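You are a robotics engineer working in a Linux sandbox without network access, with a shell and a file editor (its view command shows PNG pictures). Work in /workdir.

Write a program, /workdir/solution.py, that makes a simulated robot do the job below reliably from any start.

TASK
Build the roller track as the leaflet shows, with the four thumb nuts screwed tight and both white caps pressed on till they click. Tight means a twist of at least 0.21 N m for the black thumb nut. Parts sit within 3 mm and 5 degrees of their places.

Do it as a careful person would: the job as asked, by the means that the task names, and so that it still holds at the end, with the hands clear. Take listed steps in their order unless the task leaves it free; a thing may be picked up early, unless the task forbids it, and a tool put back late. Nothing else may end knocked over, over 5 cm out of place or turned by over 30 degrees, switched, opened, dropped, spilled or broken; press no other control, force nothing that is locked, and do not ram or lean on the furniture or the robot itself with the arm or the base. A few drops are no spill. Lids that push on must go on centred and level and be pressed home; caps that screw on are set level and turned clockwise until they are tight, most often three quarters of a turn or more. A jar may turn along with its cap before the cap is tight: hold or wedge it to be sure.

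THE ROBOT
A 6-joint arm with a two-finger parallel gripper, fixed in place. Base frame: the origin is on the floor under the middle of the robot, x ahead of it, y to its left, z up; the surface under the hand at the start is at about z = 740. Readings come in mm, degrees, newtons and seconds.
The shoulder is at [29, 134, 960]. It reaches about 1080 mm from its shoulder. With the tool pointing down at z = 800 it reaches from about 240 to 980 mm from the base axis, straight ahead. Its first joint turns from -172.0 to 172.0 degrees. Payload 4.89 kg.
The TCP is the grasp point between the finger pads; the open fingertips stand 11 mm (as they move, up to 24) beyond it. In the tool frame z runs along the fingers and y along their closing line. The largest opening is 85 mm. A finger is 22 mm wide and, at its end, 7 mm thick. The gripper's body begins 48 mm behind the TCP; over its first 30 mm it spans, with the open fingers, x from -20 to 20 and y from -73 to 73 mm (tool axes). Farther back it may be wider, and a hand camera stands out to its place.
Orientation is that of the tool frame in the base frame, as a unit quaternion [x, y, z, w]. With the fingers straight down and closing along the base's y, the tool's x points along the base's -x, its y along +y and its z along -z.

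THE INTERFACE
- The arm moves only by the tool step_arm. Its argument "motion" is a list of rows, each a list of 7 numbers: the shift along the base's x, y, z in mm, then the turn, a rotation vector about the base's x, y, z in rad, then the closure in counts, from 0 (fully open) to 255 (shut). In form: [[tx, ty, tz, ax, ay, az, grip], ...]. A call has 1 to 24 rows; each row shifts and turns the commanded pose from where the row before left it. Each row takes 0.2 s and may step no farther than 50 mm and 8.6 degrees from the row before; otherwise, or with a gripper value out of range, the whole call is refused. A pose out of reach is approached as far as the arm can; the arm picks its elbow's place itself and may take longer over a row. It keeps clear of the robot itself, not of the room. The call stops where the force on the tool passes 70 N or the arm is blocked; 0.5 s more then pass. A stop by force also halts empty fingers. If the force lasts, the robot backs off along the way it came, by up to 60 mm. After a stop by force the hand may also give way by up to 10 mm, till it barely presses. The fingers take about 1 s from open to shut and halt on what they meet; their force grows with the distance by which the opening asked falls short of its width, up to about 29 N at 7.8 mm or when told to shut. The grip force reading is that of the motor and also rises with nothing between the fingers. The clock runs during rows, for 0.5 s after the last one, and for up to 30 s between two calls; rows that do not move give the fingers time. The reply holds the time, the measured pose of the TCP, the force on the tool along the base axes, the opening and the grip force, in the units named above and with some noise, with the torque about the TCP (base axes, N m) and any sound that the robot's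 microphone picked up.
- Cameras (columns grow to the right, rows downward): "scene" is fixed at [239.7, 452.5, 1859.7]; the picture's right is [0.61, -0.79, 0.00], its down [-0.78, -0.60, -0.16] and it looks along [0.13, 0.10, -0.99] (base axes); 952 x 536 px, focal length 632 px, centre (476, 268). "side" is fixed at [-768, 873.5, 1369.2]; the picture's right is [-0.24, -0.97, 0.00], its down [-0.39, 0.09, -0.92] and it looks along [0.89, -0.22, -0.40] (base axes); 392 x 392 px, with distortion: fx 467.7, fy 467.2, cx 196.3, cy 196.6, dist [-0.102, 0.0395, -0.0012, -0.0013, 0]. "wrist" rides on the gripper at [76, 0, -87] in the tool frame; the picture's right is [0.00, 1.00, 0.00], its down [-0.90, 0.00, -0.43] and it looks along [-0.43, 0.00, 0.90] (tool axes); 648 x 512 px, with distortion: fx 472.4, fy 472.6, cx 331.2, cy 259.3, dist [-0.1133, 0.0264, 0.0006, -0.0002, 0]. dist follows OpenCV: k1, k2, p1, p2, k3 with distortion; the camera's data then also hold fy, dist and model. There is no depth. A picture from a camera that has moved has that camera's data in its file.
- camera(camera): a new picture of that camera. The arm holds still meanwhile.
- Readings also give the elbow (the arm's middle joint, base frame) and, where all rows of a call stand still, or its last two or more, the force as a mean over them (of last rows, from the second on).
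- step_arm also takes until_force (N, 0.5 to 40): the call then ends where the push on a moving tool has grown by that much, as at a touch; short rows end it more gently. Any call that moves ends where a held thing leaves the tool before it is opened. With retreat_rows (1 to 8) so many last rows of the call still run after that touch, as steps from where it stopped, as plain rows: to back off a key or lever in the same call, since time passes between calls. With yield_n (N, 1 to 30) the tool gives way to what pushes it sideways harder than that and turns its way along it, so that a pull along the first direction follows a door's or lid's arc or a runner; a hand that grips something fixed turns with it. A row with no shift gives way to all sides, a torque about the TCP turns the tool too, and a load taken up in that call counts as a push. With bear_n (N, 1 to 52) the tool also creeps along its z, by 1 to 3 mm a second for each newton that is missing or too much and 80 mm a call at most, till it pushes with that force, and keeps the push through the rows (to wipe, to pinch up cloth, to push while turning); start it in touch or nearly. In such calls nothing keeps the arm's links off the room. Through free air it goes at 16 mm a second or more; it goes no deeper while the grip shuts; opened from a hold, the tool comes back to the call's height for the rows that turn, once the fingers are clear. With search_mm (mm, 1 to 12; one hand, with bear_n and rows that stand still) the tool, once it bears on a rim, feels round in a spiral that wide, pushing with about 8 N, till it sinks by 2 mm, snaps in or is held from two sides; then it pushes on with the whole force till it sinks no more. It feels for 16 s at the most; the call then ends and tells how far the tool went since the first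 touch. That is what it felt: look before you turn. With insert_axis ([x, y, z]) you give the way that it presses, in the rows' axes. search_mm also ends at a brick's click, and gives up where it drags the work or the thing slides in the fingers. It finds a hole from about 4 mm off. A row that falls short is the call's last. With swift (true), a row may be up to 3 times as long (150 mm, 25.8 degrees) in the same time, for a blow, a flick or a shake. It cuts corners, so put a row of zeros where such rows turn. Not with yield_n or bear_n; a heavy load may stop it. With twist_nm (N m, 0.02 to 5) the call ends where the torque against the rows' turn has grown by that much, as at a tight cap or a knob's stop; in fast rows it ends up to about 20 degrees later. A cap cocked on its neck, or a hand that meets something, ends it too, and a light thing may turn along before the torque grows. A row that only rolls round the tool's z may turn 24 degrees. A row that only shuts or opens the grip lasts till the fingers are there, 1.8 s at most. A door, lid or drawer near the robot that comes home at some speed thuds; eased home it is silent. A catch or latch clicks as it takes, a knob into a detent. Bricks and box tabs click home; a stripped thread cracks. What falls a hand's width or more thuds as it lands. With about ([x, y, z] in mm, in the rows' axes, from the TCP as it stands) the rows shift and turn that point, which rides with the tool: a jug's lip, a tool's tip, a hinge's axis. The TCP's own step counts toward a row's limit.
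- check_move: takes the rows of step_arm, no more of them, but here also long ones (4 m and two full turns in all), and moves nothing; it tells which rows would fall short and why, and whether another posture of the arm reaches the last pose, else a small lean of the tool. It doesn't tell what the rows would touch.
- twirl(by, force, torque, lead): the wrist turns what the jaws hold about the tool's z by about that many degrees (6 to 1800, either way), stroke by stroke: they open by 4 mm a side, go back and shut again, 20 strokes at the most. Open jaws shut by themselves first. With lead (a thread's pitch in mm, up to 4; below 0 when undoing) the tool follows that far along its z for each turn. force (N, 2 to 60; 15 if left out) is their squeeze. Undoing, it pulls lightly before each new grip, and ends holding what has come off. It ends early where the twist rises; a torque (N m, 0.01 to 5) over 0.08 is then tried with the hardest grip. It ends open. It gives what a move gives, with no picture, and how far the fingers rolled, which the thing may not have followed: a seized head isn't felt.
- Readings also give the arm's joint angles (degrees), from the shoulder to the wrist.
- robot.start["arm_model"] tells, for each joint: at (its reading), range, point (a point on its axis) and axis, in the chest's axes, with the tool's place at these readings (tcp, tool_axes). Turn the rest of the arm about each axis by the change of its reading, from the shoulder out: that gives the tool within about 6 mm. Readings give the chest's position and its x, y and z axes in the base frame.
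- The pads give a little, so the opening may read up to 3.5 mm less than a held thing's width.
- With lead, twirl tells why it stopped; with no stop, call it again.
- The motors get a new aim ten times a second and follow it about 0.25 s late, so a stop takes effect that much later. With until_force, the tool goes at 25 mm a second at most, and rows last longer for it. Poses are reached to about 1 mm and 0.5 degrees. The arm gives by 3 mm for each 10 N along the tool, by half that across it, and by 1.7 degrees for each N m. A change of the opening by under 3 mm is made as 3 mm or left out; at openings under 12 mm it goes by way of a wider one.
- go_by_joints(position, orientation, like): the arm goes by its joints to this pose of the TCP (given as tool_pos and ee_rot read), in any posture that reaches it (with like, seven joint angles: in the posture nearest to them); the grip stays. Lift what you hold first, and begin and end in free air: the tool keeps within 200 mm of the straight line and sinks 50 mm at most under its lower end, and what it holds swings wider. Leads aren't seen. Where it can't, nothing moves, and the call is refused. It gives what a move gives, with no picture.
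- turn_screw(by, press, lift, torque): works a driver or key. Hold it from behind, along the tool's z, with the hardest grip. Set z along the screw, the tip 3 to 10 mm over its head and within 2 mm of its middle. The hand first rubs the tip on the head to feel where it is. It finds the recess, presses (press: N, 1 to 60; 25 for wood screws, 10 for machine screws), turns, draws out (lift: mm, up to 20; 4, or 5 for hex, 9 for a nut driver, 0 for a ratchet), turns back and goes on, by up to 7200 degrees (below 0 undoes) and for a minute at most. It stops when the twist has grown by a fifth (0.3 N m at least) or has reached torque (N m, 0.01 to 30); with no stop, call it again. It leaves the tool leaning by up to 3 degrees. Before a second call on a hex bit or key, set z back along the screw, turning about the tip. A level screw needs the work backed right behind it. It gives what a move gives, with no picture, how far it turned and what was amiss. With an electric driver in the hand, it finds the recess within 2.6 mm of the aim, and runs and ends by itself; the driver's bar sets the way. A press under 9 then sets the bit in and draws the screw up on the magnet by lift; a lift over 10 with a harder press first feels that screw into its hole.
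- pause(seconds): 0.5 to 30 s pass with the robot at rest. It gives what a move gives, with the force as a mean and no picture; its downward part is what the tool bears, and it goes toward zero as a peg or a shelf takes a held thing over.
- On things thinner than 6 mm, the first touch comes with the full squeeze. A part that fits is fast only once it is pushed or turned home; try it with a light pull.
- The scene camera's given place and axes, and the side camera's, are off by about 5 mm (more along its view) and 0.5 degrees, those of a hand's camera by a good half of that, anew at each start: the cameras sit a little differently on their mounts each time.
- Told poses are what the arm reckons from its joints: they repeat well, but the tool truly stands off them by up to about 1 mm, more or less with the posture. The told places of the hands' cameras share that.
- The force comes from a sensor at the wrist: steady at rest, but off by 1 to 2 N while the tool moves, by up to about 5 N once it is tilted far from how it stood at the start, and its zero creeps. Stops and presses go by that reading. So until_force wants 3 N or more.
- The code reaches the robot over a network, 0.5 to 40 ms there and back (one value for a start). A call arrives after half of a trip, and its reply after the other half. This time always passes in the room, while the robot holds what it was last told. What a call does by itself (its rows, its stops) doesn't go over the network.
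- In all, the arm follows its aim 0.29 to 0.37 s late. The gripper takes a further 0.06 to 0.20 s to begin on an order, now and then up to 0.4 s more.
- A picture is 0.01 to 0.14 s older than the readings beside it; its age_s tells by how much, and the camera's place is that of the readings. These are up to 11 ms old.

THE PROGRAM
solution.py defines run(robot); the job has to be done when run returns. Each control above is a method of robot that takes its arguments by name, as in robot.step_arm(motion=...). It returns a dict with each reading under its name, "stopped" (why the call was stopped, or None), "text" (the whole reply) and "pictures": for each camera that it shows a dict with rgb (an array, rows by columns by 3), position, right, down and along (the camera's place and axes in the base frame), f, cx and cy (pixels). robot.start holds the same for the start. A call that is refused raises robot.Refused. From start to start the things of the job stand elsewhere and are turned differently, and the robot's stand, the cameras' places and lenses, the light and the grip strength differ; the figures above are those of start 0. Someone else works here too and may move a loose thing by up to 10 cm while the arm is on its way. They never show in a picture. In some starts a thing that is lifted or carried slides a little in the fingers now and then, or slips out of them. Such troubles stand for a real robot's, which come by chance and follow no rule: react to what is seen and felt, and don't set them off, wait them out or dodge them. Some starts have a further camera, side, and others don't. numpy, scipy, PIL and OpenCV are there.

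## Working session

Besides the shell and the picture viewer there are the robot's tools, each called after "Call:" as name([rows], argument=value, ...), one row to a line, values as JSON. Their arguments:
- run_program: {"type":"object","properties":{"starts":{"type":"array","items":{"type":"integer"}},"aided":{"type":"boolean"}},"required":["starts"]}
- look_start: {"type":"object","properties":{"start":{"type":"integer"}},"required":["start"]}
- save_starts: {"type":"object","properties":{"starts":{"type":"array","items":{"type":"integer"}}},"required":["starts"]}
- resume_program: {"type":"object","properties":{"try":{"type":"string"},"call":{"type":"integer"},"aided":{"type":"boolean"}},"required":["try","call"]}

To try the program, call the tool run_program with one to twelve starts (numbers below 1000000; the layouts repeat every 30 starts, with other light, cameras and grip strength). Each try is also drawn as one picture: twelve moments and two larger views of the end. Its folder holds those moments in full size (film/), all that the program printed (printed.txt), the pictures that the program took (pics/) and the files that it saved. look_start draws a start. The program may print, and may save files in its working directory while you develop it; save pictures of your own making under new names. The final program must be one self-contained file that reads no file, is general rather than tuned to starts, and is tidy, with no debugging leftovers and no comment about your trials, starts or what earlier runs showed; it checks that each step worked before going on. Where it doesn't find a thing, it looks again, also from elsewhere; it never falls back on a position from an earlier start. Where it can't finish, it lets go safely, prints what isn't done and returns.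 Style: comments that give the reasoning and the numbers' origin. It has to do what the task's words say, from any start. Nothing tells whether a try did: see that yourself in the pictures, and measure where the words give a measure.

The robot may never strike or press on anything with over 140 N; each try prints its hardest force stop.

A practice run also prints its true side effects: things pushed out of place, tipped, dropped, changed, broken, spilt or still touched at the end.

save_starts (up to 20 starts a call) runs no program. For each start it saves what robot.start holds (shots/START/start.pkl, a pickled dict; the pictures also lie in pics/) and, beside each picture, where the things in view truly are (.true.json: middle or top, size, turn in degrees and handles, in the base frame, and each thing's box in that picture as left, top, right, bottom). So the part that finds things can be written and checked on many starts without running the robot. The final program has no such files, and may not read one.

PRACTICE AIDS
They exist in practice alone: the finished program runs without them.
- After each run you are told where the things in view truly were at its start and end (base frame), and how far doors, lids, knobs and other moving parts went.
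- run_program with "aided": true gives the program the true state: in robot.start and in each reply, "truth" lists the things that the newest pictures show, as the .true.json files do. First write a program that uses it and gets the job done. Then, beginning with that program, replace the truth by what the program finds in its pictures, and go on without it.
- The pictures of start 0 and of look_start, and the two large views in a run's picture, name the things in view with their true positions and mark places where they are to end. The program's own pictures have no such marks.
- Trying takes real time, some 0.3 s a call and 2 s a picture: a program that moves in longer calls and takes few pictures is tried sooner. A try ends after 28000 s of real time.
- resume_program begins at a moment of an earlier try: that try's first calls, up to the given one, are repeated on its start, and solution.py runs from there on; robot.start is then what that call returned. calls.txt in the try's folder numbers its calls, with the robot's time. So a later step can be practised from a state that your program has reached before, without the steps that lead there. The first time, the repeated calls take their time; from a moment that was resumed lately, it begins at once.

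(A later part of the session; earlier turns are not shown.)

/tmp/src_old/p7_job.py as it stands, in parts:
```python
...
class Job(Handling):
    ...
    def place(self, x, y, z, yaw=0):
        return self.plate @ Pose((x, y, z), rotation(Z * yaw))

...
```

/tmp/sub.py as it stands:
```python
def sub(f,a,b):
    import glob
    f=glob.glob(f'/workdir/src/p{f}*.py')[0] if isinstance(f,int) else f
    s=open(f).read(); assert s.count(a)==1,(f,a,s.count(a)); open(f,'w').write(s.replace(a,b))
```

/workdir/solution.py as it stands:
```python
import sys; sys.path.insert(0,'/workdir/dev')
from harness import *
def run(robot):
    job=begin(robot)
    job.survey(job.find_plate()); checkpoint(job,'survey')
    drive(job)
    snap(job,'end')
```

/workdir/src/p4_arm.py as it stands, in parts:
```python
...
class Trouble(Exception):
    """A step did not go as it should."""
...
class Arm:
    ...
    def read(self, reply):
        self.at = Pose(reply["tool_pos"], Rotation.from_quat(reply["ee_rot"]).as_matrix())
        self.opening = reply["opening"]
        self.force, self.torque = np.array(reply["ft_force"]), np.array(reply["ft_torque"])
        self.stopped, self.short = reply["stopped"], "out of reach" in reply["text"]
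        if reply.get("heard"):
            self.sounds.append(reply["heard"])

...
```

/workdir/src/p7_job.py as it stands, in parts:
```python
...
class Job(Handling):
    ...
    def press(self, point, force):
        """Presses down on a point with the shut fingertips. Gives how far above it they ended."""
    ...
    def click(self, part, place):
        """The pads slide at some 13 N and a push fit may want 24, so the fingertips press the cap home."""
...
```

View /workdir/runs/026_start51/film.png

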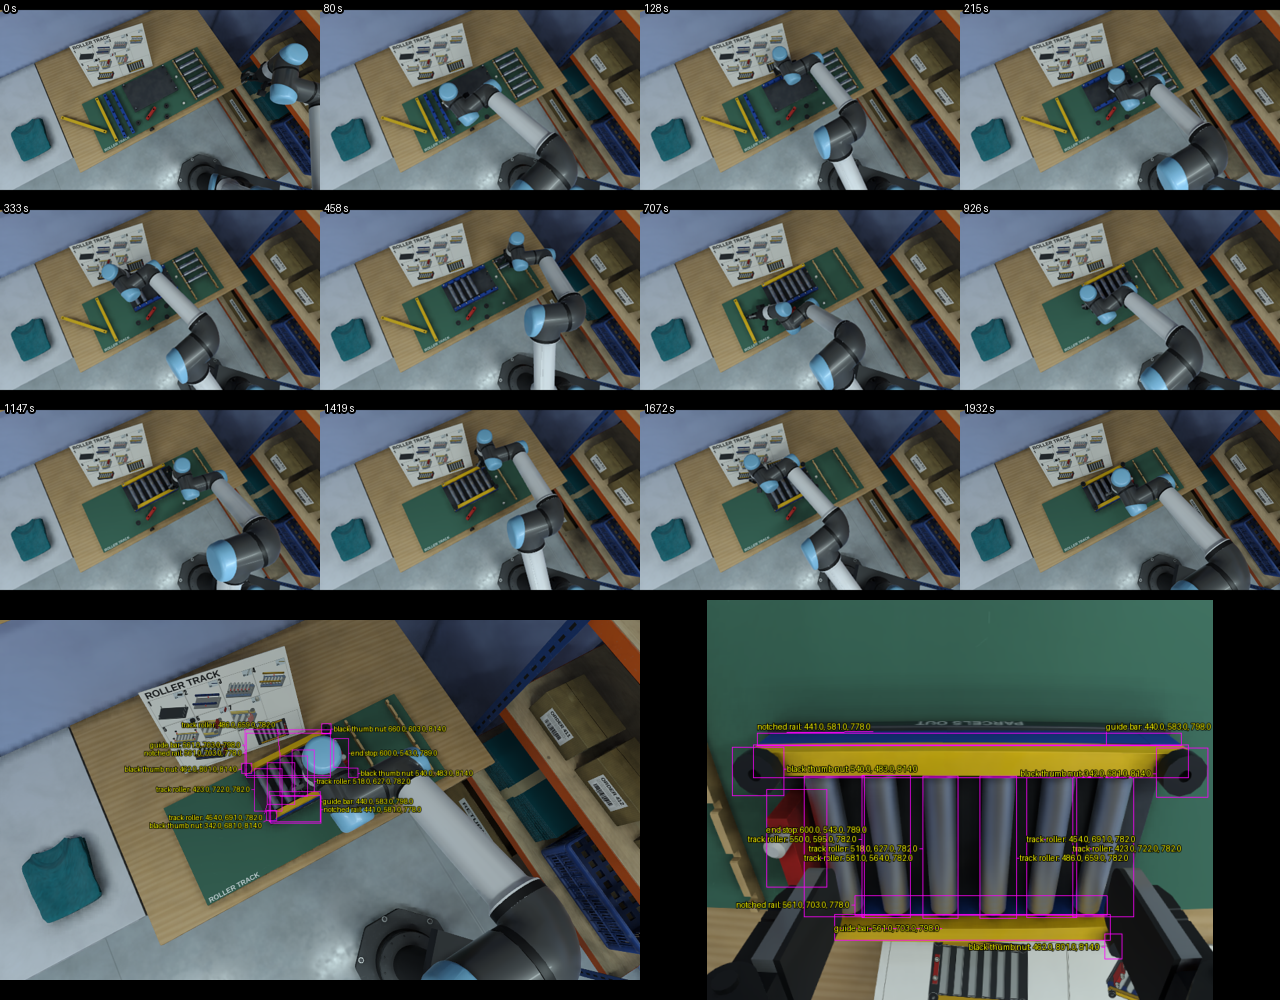

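```bash
cd /workdir && cat runs/025_start68/printed.txt; grep -n "^!!!\|^< plan\|^< inspect\|^> topple\|^> restage\|STEP" runs/025_start68/log.txt | sed -n '/STEP 9/,/STEP 10/p' | cut -c1-170; echo; grep -h "slipped\|left the tool" runs/02[456]_*/log.txt | grep "^   #" | cut -c1-200 | head -30
```

```text
roller 5: the part has slipped out of the fingers
near guide bar: the part has slipped out of the fingers
near guide bar: the guide bar is no longer where it was
near guide bar: the part has slipped out of the fingers
near guide bar: the part has slipped out of the fingers
near guide bar: the part has slipped out of the fingers
end stop: the arm fell short: out of reach
end stop: the arm fell short: out of reach
end stop: the arm fell short: out of reach
end stop: the arm fell short: out of reach
end stop: the arm fell short: out of reach
end stop: the arm fell short: out of reach
end stop: the arm fell short: out of reach
end stop: the arm fell short: out of reach
FAILED Trouble('the end stop could not be fitted')
501:##### STEP 9 near guide bar
507:< inspect [7.6s] True [-404.1   -67.24   -5.9 ] [  0.63   0.7  102.81]
509:< plan [1.0s] tool [-403.77  -67.19   17.52] tilt 1 roll 17 pitch 0 grasp [ 0.    0.   23.43] margin 16
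520:!!! near guide bar: the part has slipped out of the fingers
570:< inspect [10.7s] True [-387.3   -63.31   -4.83] [63.52 79.59 78.12]
571:> restage guide bar
572:> topple guide bar
574:< plan [0.7s] tool [-386.74  -63.23   23.13] tilt 1 roll 15 pitch 0 grasp [ 0.    0.   27.97] margin 16
581:!!! near guide bar: the guide bar is no longer where it was
629:< inspect [8.9s] True [-357.79  -18.45   -4.82] [64.23 78.26 77.21]
630:> restage guide bar
631:> topple guide bar
633:< plan [0.6s] tool [-357.35  -18.44   23.14] tilt 1 roll 13 pitch 0 grasp [ 0.    0.   27.97] margin 16
646:!!! near guide bar: the part has slipped out of the fingers
696:< inspect [9.4s] True [-360.79  -19.43   -4.96] [64.18 78.25 77.12]
697:> restage guide bar
698:> topple guide bar
700:< plan [0.6s] tool [-360.36  -19.38   23.  ] tilt 1 roll 14 pitch 0 grasp [ 0.    0.   27.97] margin 16
717:!!! near guide bar: the part has slipped out of the fingers
767:< inspect [7.4s] True [-313.86  -55.07   -5.79] [ 1.02  0.88 89.72]
769:< plan [0.9s] tool [-313.36  -55.11   17.64] tilt 1 roll 23 pitch 0 grasp [ 0.    0.   23.43] margin 16
780:!!! near guide bar: the part has slipped out of the fingers
830:< inspect [7.4s] True [-316.12  -54.36   -5.65] [ 0.78  0.55 89.18]
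832:< plan [0.6s] tool [-315.77  -54.42   17.77] tilt 1 roll 24 pitch 0 grasp [ 0.    0.   23.43] margin 16
865:##### STEP 10 thumb nut 1

   #83 t181/244 20  at [-196.3  -64.   102. ] F [0.6 0.4 0.1] T [-0.07  0.08  0.  ] op 0.0/17 stopped in row 6: the held thing left the tool; the commanded pose is now the measured one
   #350 t698/697 5 {'until_force': 8} at [-378.8  -88.8   58.9] F [ 0.6 -0.2 -0.9] T [ 0.01  0.1  -0.01] op 0.0/18 stopped in row 3: the held thing left the tool; the commanded pose is now the measure
   #442 t882/890 5 {'until_force': 8} at [  70.6 -214.4   84.2] F [ 0.5 -0.2 -1.2] T [ 0.01  0.08 -0.01] op 0.0/18 stopped in row 5: the held thing left the tool; the commanded pose is now the measure
   #113 t259/341 5 {'until_force': 8} at [ 304.5 -191.9  102.4] F [0.2 0.4 0. ] T [-0.04  0.02  0.01] op 0.0/15 stopped in row 5: the held thing left the tool; the commanded pose is now the measured o
   #288 t595/611 15  at [258.4  62.7 101.9] F [ 0.2 -0.4  0.9] T [0.04 0.01 0.01] op 0.0/27 stopped in row 4: the held thing left the tool; the commanded pose is now the measured one
   #355 t724/716 5 {'until_force': 8} at [-330.2  -49.6   73.9] F [-0.1 -0.7  0.8] T [ 0.09 -0.04  0.02] op 0.0/27 stopped in row 4: the held thing left the tool; the commanded pose is now the measure
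   #226 t489/488 14  at [199.2  16.3 100.9] F [ 0.2 -0.5  0. ] T [0.09 0.04 0.02] op 0.0/22 stopped in row 6: the held thing left the tool; the commanded pose is now the measured one
   #349 t725/680 5 {'until_force': 8} at [-404.1  -67.1   62.4] F [ 0.1 -0.6 -0.3] T [ 0.1 -0.   0. ] op 0.0/22 stopped in row 3: the held thing left the tool; the commanded pose is now the measured o
   #409 t832/786 5 {'until_force': 8} at [-357.4  -18.9   82.6] F [ 0.6 -0.4 -1. ] T [0.08 0.1  0.02] op 0.0/23 stopped in row 4: the held thing left the tool; the commanded pose is now the measured o
   #446 t897/843 6  at [-254.9  -54.4   99.2] F [ 1.3  0.8 -0.9] T [-0.08  0.25  0.16] op 0.0/22 stopped in row 4: the held thing left the tool; the commanded pose is now the measured one
   #480 t955/890 5 {'until_force': 8} at [-312.9  -55.    50.1] F [ 0.2 -0.4 -0.4] T [0.04 0.05 0.01] op 0.0/25 stopped in row 2: the held thing left the tool; the commanded pose is now the measured o
   #193 t407/493 5 {'until_force': 8} at [305.3 -27.3  40.5] F [-0.3  0.1  0.1] T [-0.04 -0.05  0.01] op 0.0/24 stopped in row 2: the held thing left the tool; the commanded pose is now the measured o
   #338 t687/726 5 {'until_force': 8} at [-444.4  -22.2   78. ] F [-0.4  1.2  0.4] T [-0.2  -0.07  0.  ] op 0.0/33 stopped in row 4: the held thing left the tool; the commanded pose is now the measure
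   #113 t248/346 5 {'until_force': 8} at [ 304.2 -191.9   77.8] F [-0.1  0.  -1. ] T [-0.01 -0.02  0.01] op 0.0/16 stopped in row 4: the held thing left the tool; the commanded pose is now the measure
   #275 t524/527 5 {'until_force': 8} at [-315.9  -33.2   69. ] F [-0.2 -0.2 -0.6] T [ 0.03 -0.01 -0.01] op 0.0/23 stopped in row 3: the held thing left the tool; the commanded pose is now the measure
   #303 t622/743 5 {'until_force': 8} at [-434.9  -48.6   69.4] F [ 0.4 -0.6  0.6] T [ 0.05  0.05 -0.02] op 0.0/17 stopped in row 3: the held thing left the tool; the commanded pose is now the measure
```

```bash
cd /workdir && for d in runs/02[456]_*; do echo -n "$(basename $d | sed 's/.*start//'):$(grep -o "op 2[89]\.[0-9]/[0-9]*" $d/log.txt | sed 's/.*\///' | sort -n | awk '{a[NR]=$1}END{print a[int(NR/2)]}') "; done; echo; python -m pyflakes src/../solution.py 2>&1 | head -3; cat src/p*.py > /tmp/all.py; python -m pyflakes /tmp/all.py; python -m pylint --version
```

```text
37: 62:22 63:37 64:32 65:34 68:30 71:43 72:24 73:36 74:30 75:30 77:34 80:36 35:26 38:31 47:44 48:32 49:31 51:22 52:41 53:27 56:25 58:39 59:27 67:44 
python3.13: No module named pyflakes
python3.13: No module named pyflakes
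python3.13: No module named pylint
```

```bash
cd /workdir && cat > dev/unused.py <<'E'
import ast,sys,collections,re
src=open('/tmp/all.py').read(); t=ast.parse(src)
loads=collections.Counter()
for n in ast.walk(t):
    if isinstance(n,ast.Name) and isinstance(n.ctx,ast.Load): loads[n.id]+=1
    if isinstance(n,ast.Attribute) and isinstance(n.ctx,ast.Load): loads[n.attr]+=1
for n in ast.walk(t):
    if isinstance(n,(ast.FunctionDef,ast.ClassDef)) and not loads[n.name] and not n.name.startswith('__'): print('unused def',n.name)
    if isinstance(n,ast.Attribute) and isinstance(n.ctx,ast.Store) and not loads[n.attr]: print('unused attr',n.attr)
    if isinstance(n,ast.Name) and isinstance(n.ctx,ast.Store) and not loads[n.id] and n.id!='_': print('unused name',n.id,n.lineno)
    if isinstance(n,ast.FunctionDef):
        l={m.id for m in ast.walk(n) if isinstance(m,ast.Name) and isinstance(m.ctx,ast.Load)}
        s={m.id for m in ast.walk(n) if isinstance(m,ast.Name) and isinstance(m.ctx,ast.Store)}|{a.arg for a in n.args.args}
        for v in s-l-{'_','self'}: print('unused local',n.name,v)
E
python dev/unused.py
```

```text
unused def run
unused local click part
```

```bash
cd /workdir && grep -h "search_mm" runs/026_*/log.txt | sed 's/.*stopped in row [0-9]*: //' | cut -c1-80 | sort | uniq -c; for s in 49 58 59; do echo == $s; grep -n -B3 "search_mm" runs/026_start$s/log.txt | cut -c1-250 | sed 's/the tool went since the first touch/went/' | head -24; done
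```

```text
     45 it sank and bears again, or is held from two sides; the commanded pose is now th
== 49
75-   #50 t119/241 2 {'until_force': 5} at [ 0.4 86.  81.7] F [-0.1  0.4 -1.1] T [-0.03 -0.01  0.02] op 17.9/30 
76-   #51 t122/246 22 {'until_force': 4} at [ 0.7 85.4 53.3] F [ 2.3  0.3 -1.9] T [-0.02 -0.04 -0.01] op 17.9/30 stopped in row 14: FORCE
77-   #52 t123/249 11 {'until_force': 4} at [ 0.8 85.6 50.6] F [ 1.   0.4 -2. ] T [0.03 0.03 0.01] op 17.9/31 stopped in row 3: FORCE
78:   #53 t128/259 3 {'bear_n': 10, 'search_mm': 4} at [ 1.8 85.4 29.3] F [ 1.4 -1.   3.6] T [0.08 0.04 0.01] op 17.9/31 went: [0.2, -0.9, -18.7] | stopped in row 3: it sank and bears again, or is held from two sides; t
--
123-   #86 t200/350 2 {'until_force': 5} at [ -0.4 -84.6  82.1] F [ 0.1 -0.1 -1.1] T [ 0.03 -0.    0.03] op 17.9/31 
124-   #87 t202/353 23 {'until_force': 4} at [ -0.2 -84.6  64.4] F [ 0.4 -0.4 -0.2] T [0.04 0.06 0.03] op 17.9/30 stopped in row 10: FORCE
125-   #88 t203/355 15 {'until_force': 4} at [ -0.2 -84.6  64.4] F [-0.1  0.1 -0.1] T [ 0.05 -0.16  0.04] op 17.9/30 stopped in row 3: FORCE
126:   #89 t209/363 3 {'bear_n': 10, 'search_mm': 4} at [  1.5 -84.1  30. ] F [-0.1 -1.2  3.7] T [ 0.05 -0.01  0.02] op 17.9/31 went: [1.5, -0.9, -34.4] | stopped in row 3: it sank and bears again, or is held from two s
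--
408-   #281 t566/678 2 {'until_force': 5} at [-1.1 85.1 84.1] F [-0.1 -0.1 -0.4] T [ 0.04 -0.03  0.02] op 17.9/31 
409-   #282 t569/681 13 {'until_force': 4} at [-0.6 85.4 60.6] F [-0.8 -0.1  1.2] T [ 0.07  0.01 -0.02] op 17.9/31 stopped in row 12: FORCE
410-   #283 t570/682 4 {'until_force': 4} at [-0.6 85.4 60.6] F [-1.1 -0.4  0.7] T [ 0.11 -0.21  0.04] op 17.9/31 stopped in row 3: FORCE
411:   #284 t574/688 3 {'bear_n': 10, 'search_mm': 4} at [-0.3 86.  55.1] F [-0.3 -1.1  5.6] T [ 0.07 -0.1   0.02] op 17.9/31 went: [0.5, 0.3, -5.4] | stopped in row 3: it sank and bears again, or is held from two sides
--
938-  fit[has_slid] cap 0.70 [139.81  28.39  85.58] [-0.19 -0.   74.59] d=[-0.    0.21  1.73] [ 0.  0. -0.]
939-   #710 t1648/1813 3 {'until_force': 5} at [140.4  28.   94.2] F [-0.2 -0.2  0.6] T [ 0.04 -0.04  0.04] op 15.7/31 
940-   #711 t1649/1814 3 {'until_force': 5} at [139.3  28.1  85.7] F [-0.6  0.   0.3] T [ 0.01 -0.09  0.02] op 15.7/31 
941:   #712 t1656/1827 3 {'bear_n': 10, 'search_mm': 3} at [141.   26.6  73.2] F [ 0.9 -1.   7. ] T [0.11 0.03 0.01] op 15.7/31 went: [-0.1, -1.5, 0.3] | stopped in row 3: it sank and bears again, or is held from two si
--
980-  fit[has_slid] cap 0.63 [139.77 -28.    84.27] [ 0.35 -0.02 75.08] d=[-0.    0.16  0.96] [-0.  0.  0.]
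981-   #740 t1706/1879 3 {'until_force': 5} at [140.6 -27.   93.8] F [-0.1 -0.8  0.2] T [ 0.15 -0.02  0.03] op 15.7/31 
982-   #741 t1708/1880 3 {'until_force': 5} at [140.3 -27.1  86.3] F [-0.3 -0.4  0.6] T [ 0.1  -0.06  0.03] op 15.7/31 
983:   #742 t1714/1890 3 {'bear_n': 10, 'search_mm': 3} at [140.2 -27.5  73. ] F [ 0.4 -2.4  7. ] T [0.1  0.03 0.04] op 15.7/31 went: [-0.1, 0.2, -1.0] | heard: snap | stopped in row 3: it sank and bears again, or is he
== 58
74-   #50 t115/196 2 {'until_force': 5} at [ 0.  85.6 81.8] F [ 0.4  0.4 -0.6] T [-0.05  0.04  0.  ] op 18.0/39 
75-   #51 t117/200 23 {'until_force': 4} at [ 0.1 85.3 63.1] F [ 0.6 -0.1 -1. ] T [0.01 0.07 0.  ] op 18.0/39 stopped in row 10: FORCE
76-   #52 t119/203 15 {'until_force': 4} at [ 0.3 85.5 61.7] F [ 0.8 -0.1 -0.4] T [0.04 0.15 0.  ] op 18.0/39 stopped in row 4: FORCE
77:   #53 t122/212 3 {'bear_n': 10, 'search_mm': 4} at [ 2.  85.1 52.8] F [ 1.3 -0.8  4.6] T [-0.04 -0.23  0.01] op 18.0/39 went: [0.5, -1.2, -7.8] | stopped in row 3: it sank and bears again, or is held from two sides;
78:   #54 t133/231 3 {'bear_n': 10, 'search_mm': 4} at [ 1.1 84.3 29.2] F [-0.5 -0.9  5.8] T [-0.02 -0.02  0.  ] op 18.0/39 went: [-1.1, 0.0, -23.5] | stopped in row 3: it sank and bears again, or is held from two sides
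--
166-   #118 t275/399 2 {'until_force': 4} at [-112.7    0.1   51.8] F [-0.2  0.1 -0.4] T [-0.01 -0.06  0.01] op 24.5/38 
167-   #119 t276/401 10 {'until_force': 4} at [-112.7    0.5   43.2] F [ 0.1  0.  -0.6] T [0.01 0.   0.01] op 24.5/39 stopped in row 6: FORCE
168-   #120 t278/402 6 {'until_force': 4} at [-112.5    0.5   42.6] F [ 0.3 -0.4 -1.1] T [0.01 0.01 0.  ] op 24.5/39 stopped in row 2: FORCE
169:   #121 t284/415 3 {'bear_n': 6, 'search_mm': 4} at [-110.5   -1.9   31.8] F [ 0.5 -1.6  4.4] T [-0.    0.07  0.01] op 24.5/38 went: [-0.2, -3.2, -0.1] | stopped in row 3: it sank and bears again, or is held from tw
--
408-   #282 t594/694 2 {'until_force': 5} at [ 0.3 84.7 84.2] F [ 0.3  0.  -0.6] T [-0.01  0.01 -0.01] op 18.0/39 
409-   #283 t596/696 13 {'until_force': 4} at [ 0.5 84.7 64. ] F [-0.3 -0.  -0.4] T [-0.01 -0.08 -0.01] op 18.0/39 stopped in row 11: FORCE
410-   #284 t598/698 5 {'until_force': 4} at [ 0.5 84.6 61.7] F [-0.3  0.1  1.1] T [ 0.   -0.27 -0.01] op 18.0/38 stopped in row 4: FORCE
411:   #285 t601/703 3 {'bear_n': 10, 'search_mm': 4} at [ 1.  85.2 56.3] F [ 0.  -1.   4.7] T [ 0.07 -0.06  0.01] op 18.0/39 went: [0.6, 0.0, -5.5] | stopped in row 3: it sank and bears again, or is held from two sides
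--
977-  fit[has_slid] cap 0.78 [138.57  28.3   84.42] [   0.1    -0.28 -105.09] d=[ 0.   -0.24  0.58] [-0. -0. -0.]
978-   #724 t1737/1954 3 {'until_force': 5} at [140.4  28.7  93.6] F [0.4 0.1 0.8] T [-0.01  0.03 -0.02] op 15.5/39 
979-   #725 t1739/1955 3 {'until_force': 5} at [140.5  28.7  85.4] F [ 0.3 -0.1  1. ] T [ 0.01  0.02 -0.02] op 15.5/39 
980:   #726 t1741/1958 3 {'bear_n': 10, 'search_mm': 3} at [140.8  28.1  73.6] F [ 0.3 -1.6  4.6] T [-0.07  0.03  0.  ] op 15.5/39 went: [-0.3, -0.4, -0.9] | heard: snap | stopped in row 3: it sank and bears again, or i
--
1019-  fit[has_slid] cap 0.68 [139.68 -28.08  84.77] [-0.26  0.1  74.81] d=[-0.    0.25  0.86] [0. 0. 0.]
1020-   #754 t1795/1997 3 {'until_force': 5} at [139.4 -28.6  93.3] F [-0.4  0.1  0.5] T [-0.02 -0.08 -0.01] op 15.8/39 
1021-   #755 t1796/1997 2 {'until_force': 5} at [139.6 -28.5  85.8] F [-0.2 -0.1  0.8] T [-0.01 -0.05 -0.02] op 15.8/40 
== 59
75-   #49 t113/205 2 {'until_force': 5} at [-0.5 85.  81.1] F [-0.6 -0.4 -1.3] T [ 0.03 -0.1   0.01] op 17.9/27 
76-   #50 t116/209 22 {'until_force': 4} at [-0.7 85.2 64.1] F [-0.1 -0.6  0.5] T [ 0.08  0.02 -0.1 ] op 17.9/27 stopped in row 10: FORCE
77-   #51 t117/211 16 {'until_force': 4} at [-0.7 85.2 64.1] F [-0.1 -0.2  0.5] T [ 0.07  0.   -0.08] op 17.9/26 stopped in row 3: FORCE
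78:   #52 t121/221 3 {'bear_n': 10, 'search_mm': 4} at [-1.7 85.7 53.5] F [-0.3 -1.4  4.4] T [0.05 0.04 0.04] op 17.9/27 went: [-0.3, 0.9, -10.8] | stopped in row 3: it sank and bears again, or is held from two sides; t
79:   #53 t128/233 3 {'bear_n': 10, 'search_mm': 4} at [-0.5 85.5 29.9] F [-0.6 -0.9  4.2] T [ 0.08 -0.06  0.01] op 17.9/27 went: [0.3, -0.9, -23.7] | stopped in row 3: it sank and bears again, or is held from two sides
--
126-   #88 t204/340 2 {'until_force': 5} at [ -0.5 -85.4  83.9] F [-0.4 -0.4 -1.1] T [ 0.03 -0.04  0.01] op 17.9/28 
127-   #89 t207/343 23 {'until_force': 4} at [ -0.5 -85.1  58.6] F [-0.8 -0.3 -1.6] T [0.02 0.02 0.01] op 17.9/27 stopped in row 13: FORCE
128-   #90 t209/346 12 {'until_force': 4} at [ -0.5 -84.8  48.4] F [ 0.2  0.9 -5.7] T [-0.01  0.15  0.01] op 17.9/27 stopped in row 6: FORCE
129:   #91 t213/351 3 {'bear_n': 10, 'search_mm': 4} at [ -0.2 -84.5  32.4] F [ 0.5 -0.8  3.1] T [ 0.01 -0.11  0.03] op 17.9/27 went: [0.2, -0.1, -15.0] | stopped in row 3: it sank and bears again, or is held from two s
--
413-   #285 t576/685 2 {'until_force': 5} at [-0.  84.8 82.2] F [-0.9 -0.1 -0.8] T [ 0.   -0.13  0.03] op 17.9/26 
414-   #286 t578/688 13 {'until_force': 4} at [ 0.  85.3 60.5] F [-1.  -0.7  1.7] T [0.11 0.19 0.03] op 17.9/26 stopped in row 12: FORCE
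415-   #287 t580/690 4 {'until_force': 4} at [-0.2 85.4 60.5] F [-0.2 -0.5  1.1] T [0.08 0.13 0.04] op 17.9/27 stopped in row 3: FORCE
416:   #288 t583/696 3 {'bear_n': 10, 'search_mm': 4} at [-0.4 85.7 54.8] F [-1.2 -0.9  5.8] T [ 0.08 -0.13  0.03] op 17.9/27 went: [0.2, 0.3, -5.5] | stopped in row 3: it sank and bears again, or is held from two sides
--
458-   #317 t641/758 2 {'until_force': 5} at [ -3.  -85.2  83.2] F [ 0.1 -0.3 -0.8] T [0.03 0.01 0.02] op 17.9/27 
459-   #318 t644/761 13 {'until_force': 4} at [ -3.2 -84.9  61. ] F [ 0.3 -0.7  0.8] T [0.11 0.   0.04] op 17.9/26 stopped in row 12: FORCE
460-   #319 t645/763 4 {'until_force': 4} at [ -3.3 -84.9  61. ] F [ 0.4 -0.8  0.4] T [0.12 0.08 0.02] op 17.9/26 stopped in row 3: FORCE
461:   #320 t649/769 3 {'bear_n': 10, 'search_mm': 4} at [ -4.1 -84.2  55.1] F [ 0.  -1.5  5.7] T [ 0.04 -0.01  0.03] op 17.9/26 went: [-0.3, 1.1, -5.6] | stopped in row 3: it sank and bears again, or is held from two s
--
939-  fit[has_slid] cap 0.70 [139.41  27.72  84.9 ] [   0.02    0.12 -104.88] d=[ 0.   -0.08  0.63] [ 0. -0. -0.]
940-   #712 t1665/1783 3 {'until_force': 5} at [139.6  27.8  94. ] F [-0.6 -0.2  0.8] T [ 0.01 -0.06  0.02] op 16.0/27 
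941-   #713 t1666/1784 3 {'until_force': 5} at [140.6  28.3  85.8] F [-0.7  0.1  0.8] T [ 0.   -0.1   0.03] op 16.0/26 
```

```bash
cd /workdir && cat > /tmp/e.py <<'E'
import sys; sys.path.insert(0,'/tmp')
from sub import sub
sub(7,'''    def click(self, part, place):
        """The pads slide at some 13 N and a push fit may want 24, so the fingertips press the cap home."""
        for force in (30, 40):
            left = self.press(place(CAP.half[2] * Z), force)
            if self.arm.sounds:
                break
        if abs(left) > 2:
            raise Trouble("the cap is not down on the end stop")
''','''    def click(self, _, place):
        """The pads slide at some 13 N and a push fit may want 24, so the fingertips press the cap home.
        It must have been heard to click, and its top must be felt at the right height."""
        for force in (30, 40):
            if abs(self.press(place(CAP.half[2] * Z), force)) > 2:
                raise Trouble("the cap is not down on the end stop")
            if self.arm.sounds:
                return
        raise Trouble("the cap has not clicked")
''')
sub(7,"for _ in range(8):\n            try:","for _ in range(12):\n            try:")
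E
python /tmp/e.py && grep -h -A7 "^> click" runs/026_*/log.txt | grep "^< press" | sed 's/.*] //' | cut -c1-5 | tr '\n' ' '; ./build final
```

```text
-0.09 -0.49 -0.30 -0.00 -0.20 -0.30 -0.40 -0.40 0.000 -0.09 -0.00 -0.10 0.099 -0.00 -0.50 -0.10 -0.19 -0.39 0.199 0.099 -0.20 -0.10 4.018 -0.09 1605 solution.py
```

```bash
cd /workdir && grep -l "< press .*\] 4.01" runs/026_*/log.txt; f=$(grep -l "< press .*\] 4.01" runs/026_*/log.txt); grep -B26 -A12 "< press .*\] 4.01" $f | cut -c1-230
```

```text
runs/026_start67/log.txt
< plan [14.4s] tool [  -2.89 -189.21   13.47] tilt 0 roll 4 pitch 0 grasp [ 0.    0.   18.97] margin 16
> take cap   16
   #753 t1714/1942 13  at [  -3.1 -188.7   58.4] F [0.4 1.5 1. ] T [-0.23  0.07  0.  ] op 85.1/0 
  fit[take] cap 0.96 [  -2.75 -189.38   -5.05] [-0.12  0.33 82.92] d=[-0.15 -0.16  0.44] [ 0.11  0.3  -0.  ]
   #755 t1716/1944 2  at [  -3.1 -188.7   58.5] F [0.  1.4 0.9] T [-0.21  0.05  0.  ] op 32.4/0 
   #756 t1718/1944 7 {'until_force': 6} at [  -2.2 -188.9   33.1] F [-0.1  0.3  0.9] T [-0.03  0.01  0.  ] op 32.4/0 
   #757 t1719/1945 3 {'until_force': 6} at [  -3.4 -189.4   21.5] F [-0.   0.7  0.5] T [-0.08  0.01  0.  ] op 32.4/0 
   #758 t1720/1946 3 {'until_force': 6} at [  -2.7 -188.9   12.7] F [0.6 0.6 0.5] T [-0.09  0.12  0.02] op 32.4/0 
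   #759 t1722/1946 2  at [  -2.7 -188.9   12.6] F [0.4 0.5 0.6] T [-0.04  0.06  0.02] op 15.6/44 
   #760 t1726/1949 5 {'until_force': 8} at [  -2.9 -189.2   99.5] F [0.4 0.5 0. ] T [-0.07  0.07 -0.02] op 15.6/44 
> bring  30
   #761 t1729/1951 10  at [140.6  28.1 102.7] F [0.3 0.6 0.3] T [0. 0. 0.] op 15.6/44 
  fit[has_slid] cap 0.74 [140.08  27.7   84.39] [ 0.38  0.23 74.98] d=[-0.  0.  0.] [-0.  0.  0.]
   #763 t1730/1953 3 {'until_force': 5} at [140.2  28.4  92.4] F [0.1 0.1 0.7] T [ 0.    0.   -0.03] op 15.6/43 
   #764 t1731/1954 2 {'until_force': 5} at [139.3  28.2  83.9] F [ 0.1  0.9 -0.1] T [-0.12  0.04  0.  ] op 15.6/43 
   #765 t1738/1965 3 {'bear_n': 10, 'search_mm': 3} at [141.   27.5  73.8] F [1.1 0.8 7.3] T [-0.16 -0.04  0.01] op 15.6/44 the tool went since the first touch: [0.3, -1.2, 0.2] | stopped in row 3: it sank and bears again, or is h
> let_go cap
   #766 t1739/1966 2  at [140.9  27.4  73.8] F [-0.5  1.3  0.3] T [-0.15  0.01  0.01] op 22.8/0 
   #767 t1741/1967 3 {'until_force': 8} at [141.7  26.8  98.8] F [ 0.4  0.4 -0.5] T [-0.06  0.06 -0.03] op 22.8/0 
> click cap 
> press  30
   #768 t1742/1968 5  at [139.9  28.6  95.8] F [-0.   0.5  0.3] T [-0.09 -0.01  0.  ] op 22.8/0 
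   #769 t1744/1968 2  at [139.9  28.6  95.8] F [-0.2  0.6  0.2] T [-0.08 -0.01  0.  ] op 0.0/35 
   #770 t1746/1970 5 {'until_force': 4} at [139.9  27.8  88.7] F [0.4 0.1 0.9] T [-0.03  0.08  0.  ] op 0.0/34 stopped in row 5: FORCE
   #771 t1747/1972 3 {'bear_n': 30} at [139.7  28.2  87.2] F [-0.5 -3.2 16.9] T [-0.3   0.08  0.01] op 0.0/34 heard: snap
   #772 t1748/1973 5  at [140.2  27.6 102.7] F [0.3 0.7 0.2] T [-0.11  0.06 -0.03] op 0.0/36 
< press [6.0s] 4.0188142520491965e-06
> follow_plate
   #773 t1749/1974 2  at [140.1  27.6 102.7] F [0.4 0.8 0.1] T [-0.08  0.06 -0.03] op 0.0/35 
   #774 t1752/1974 2  at [140.1  27.6 102.7] F [0.4 0.8 0.1] T [-0.11  0.08 -0.03] op 85.1/0 
   #775 t1754/1975 9  at [  -0.2 -105.9  190.6] F [-0.3 -0.3  0.2] T [-0.1   0.01  0.  ] op 85.1/0 
  fit[glance] base plate 0.93 [-0.23 -0.77  0.  ] [-0.    0.   -0.14] d=[-0.23 -0.77  0.  ] [-0.    0.   -0.14]
< follow_plate [3.0s] [0. 0. 0.] [0. 0. 0.]
=== checkpoint 15 after call 776
##### STEP 16 near cap
> inspect cap
   #777 t1757/1977 10  at [ 106.1 -272.7   83.1] F [0.6 0.7 0.3] T [-0.14  0.1  -0.01] op 85.1/0 
   #779 t1760/1979 10  at [ 128.1 -283.3   83.7] F [-0.1  0.4  0.3] T [-0.11  0.05 -0.01] op 85.1/0 
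   #781 t1762/1980 10  at [ 150.7 -276.1   83.5] F [-0.3  0.4  0. ] T [-0.11 -0.06  0.01] op 85.1/0 
```

```bash
cd /workdir && cat > /tmp/e.py <<'E'
import sys; sys.path.insert(0,'/tmp')
from sub import sub
sub(7,'''            if abs(self.press(place(CAP.half[2] * Z), force)) > 2:
                raise Trouble("the cap is not down on the end stop")
            if self.arm.sounds:
                return
        raise Trouble("the cap has not clicked")
''','''            if abs(self.press(place(CAP.half[2] * Z), force)) < 2 and self.arm.sounds:
                return
        raise Trouble("the cap has not clicked home")
''')
E
python /tmp/e.py && grep -h "'bear_n': 30" runs/02[56]_*/log.txt | sed 's/.* F \[//; s/\] T.*op/ /' | awk '{print $3, $5, $6}' | tr '\n' ';'; echo; for d in runs/02[456]_*; do echo -n "$(grep -c 'heard: snap' $d/log.txt) "; done; ./build final
```

```text
16.9  ;16.8 heard: snap;19.6  ;19.7  ;18.6  ;19.4  ;18.9  ;18.1 heard: snap;18.5  ;18.7  ;18.4 heard: snap;18.4 heard: snap;17.6 heard: snap;19.9  ;18.5  ;19.6  ;18.  ;18.6  ;15.5 heard: snap;16.3 heard: snap;17.5 heard: snap;17.8 heard: snap;19.9  ;20.6  ;16.8 heard: snap;17.5 heard: snap;18.5  ;18.6  ;17.7 heard: snap;18.8  ;18.3  ;19.9  ;17.4 heard: snap;19.4  ;20.  ;19.3 heard: snap;19.8  ;20.7  ;19.  ;18.1 heard: snap;19.3  ;20.1  ;16.9 heard: snap;18.1 heard: snap;
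1 2 2 2 0 0 2 2 2 2 2 2 2 2 2 2 2 2 2 2 2 2 2 2 2 1603 solution.py
```

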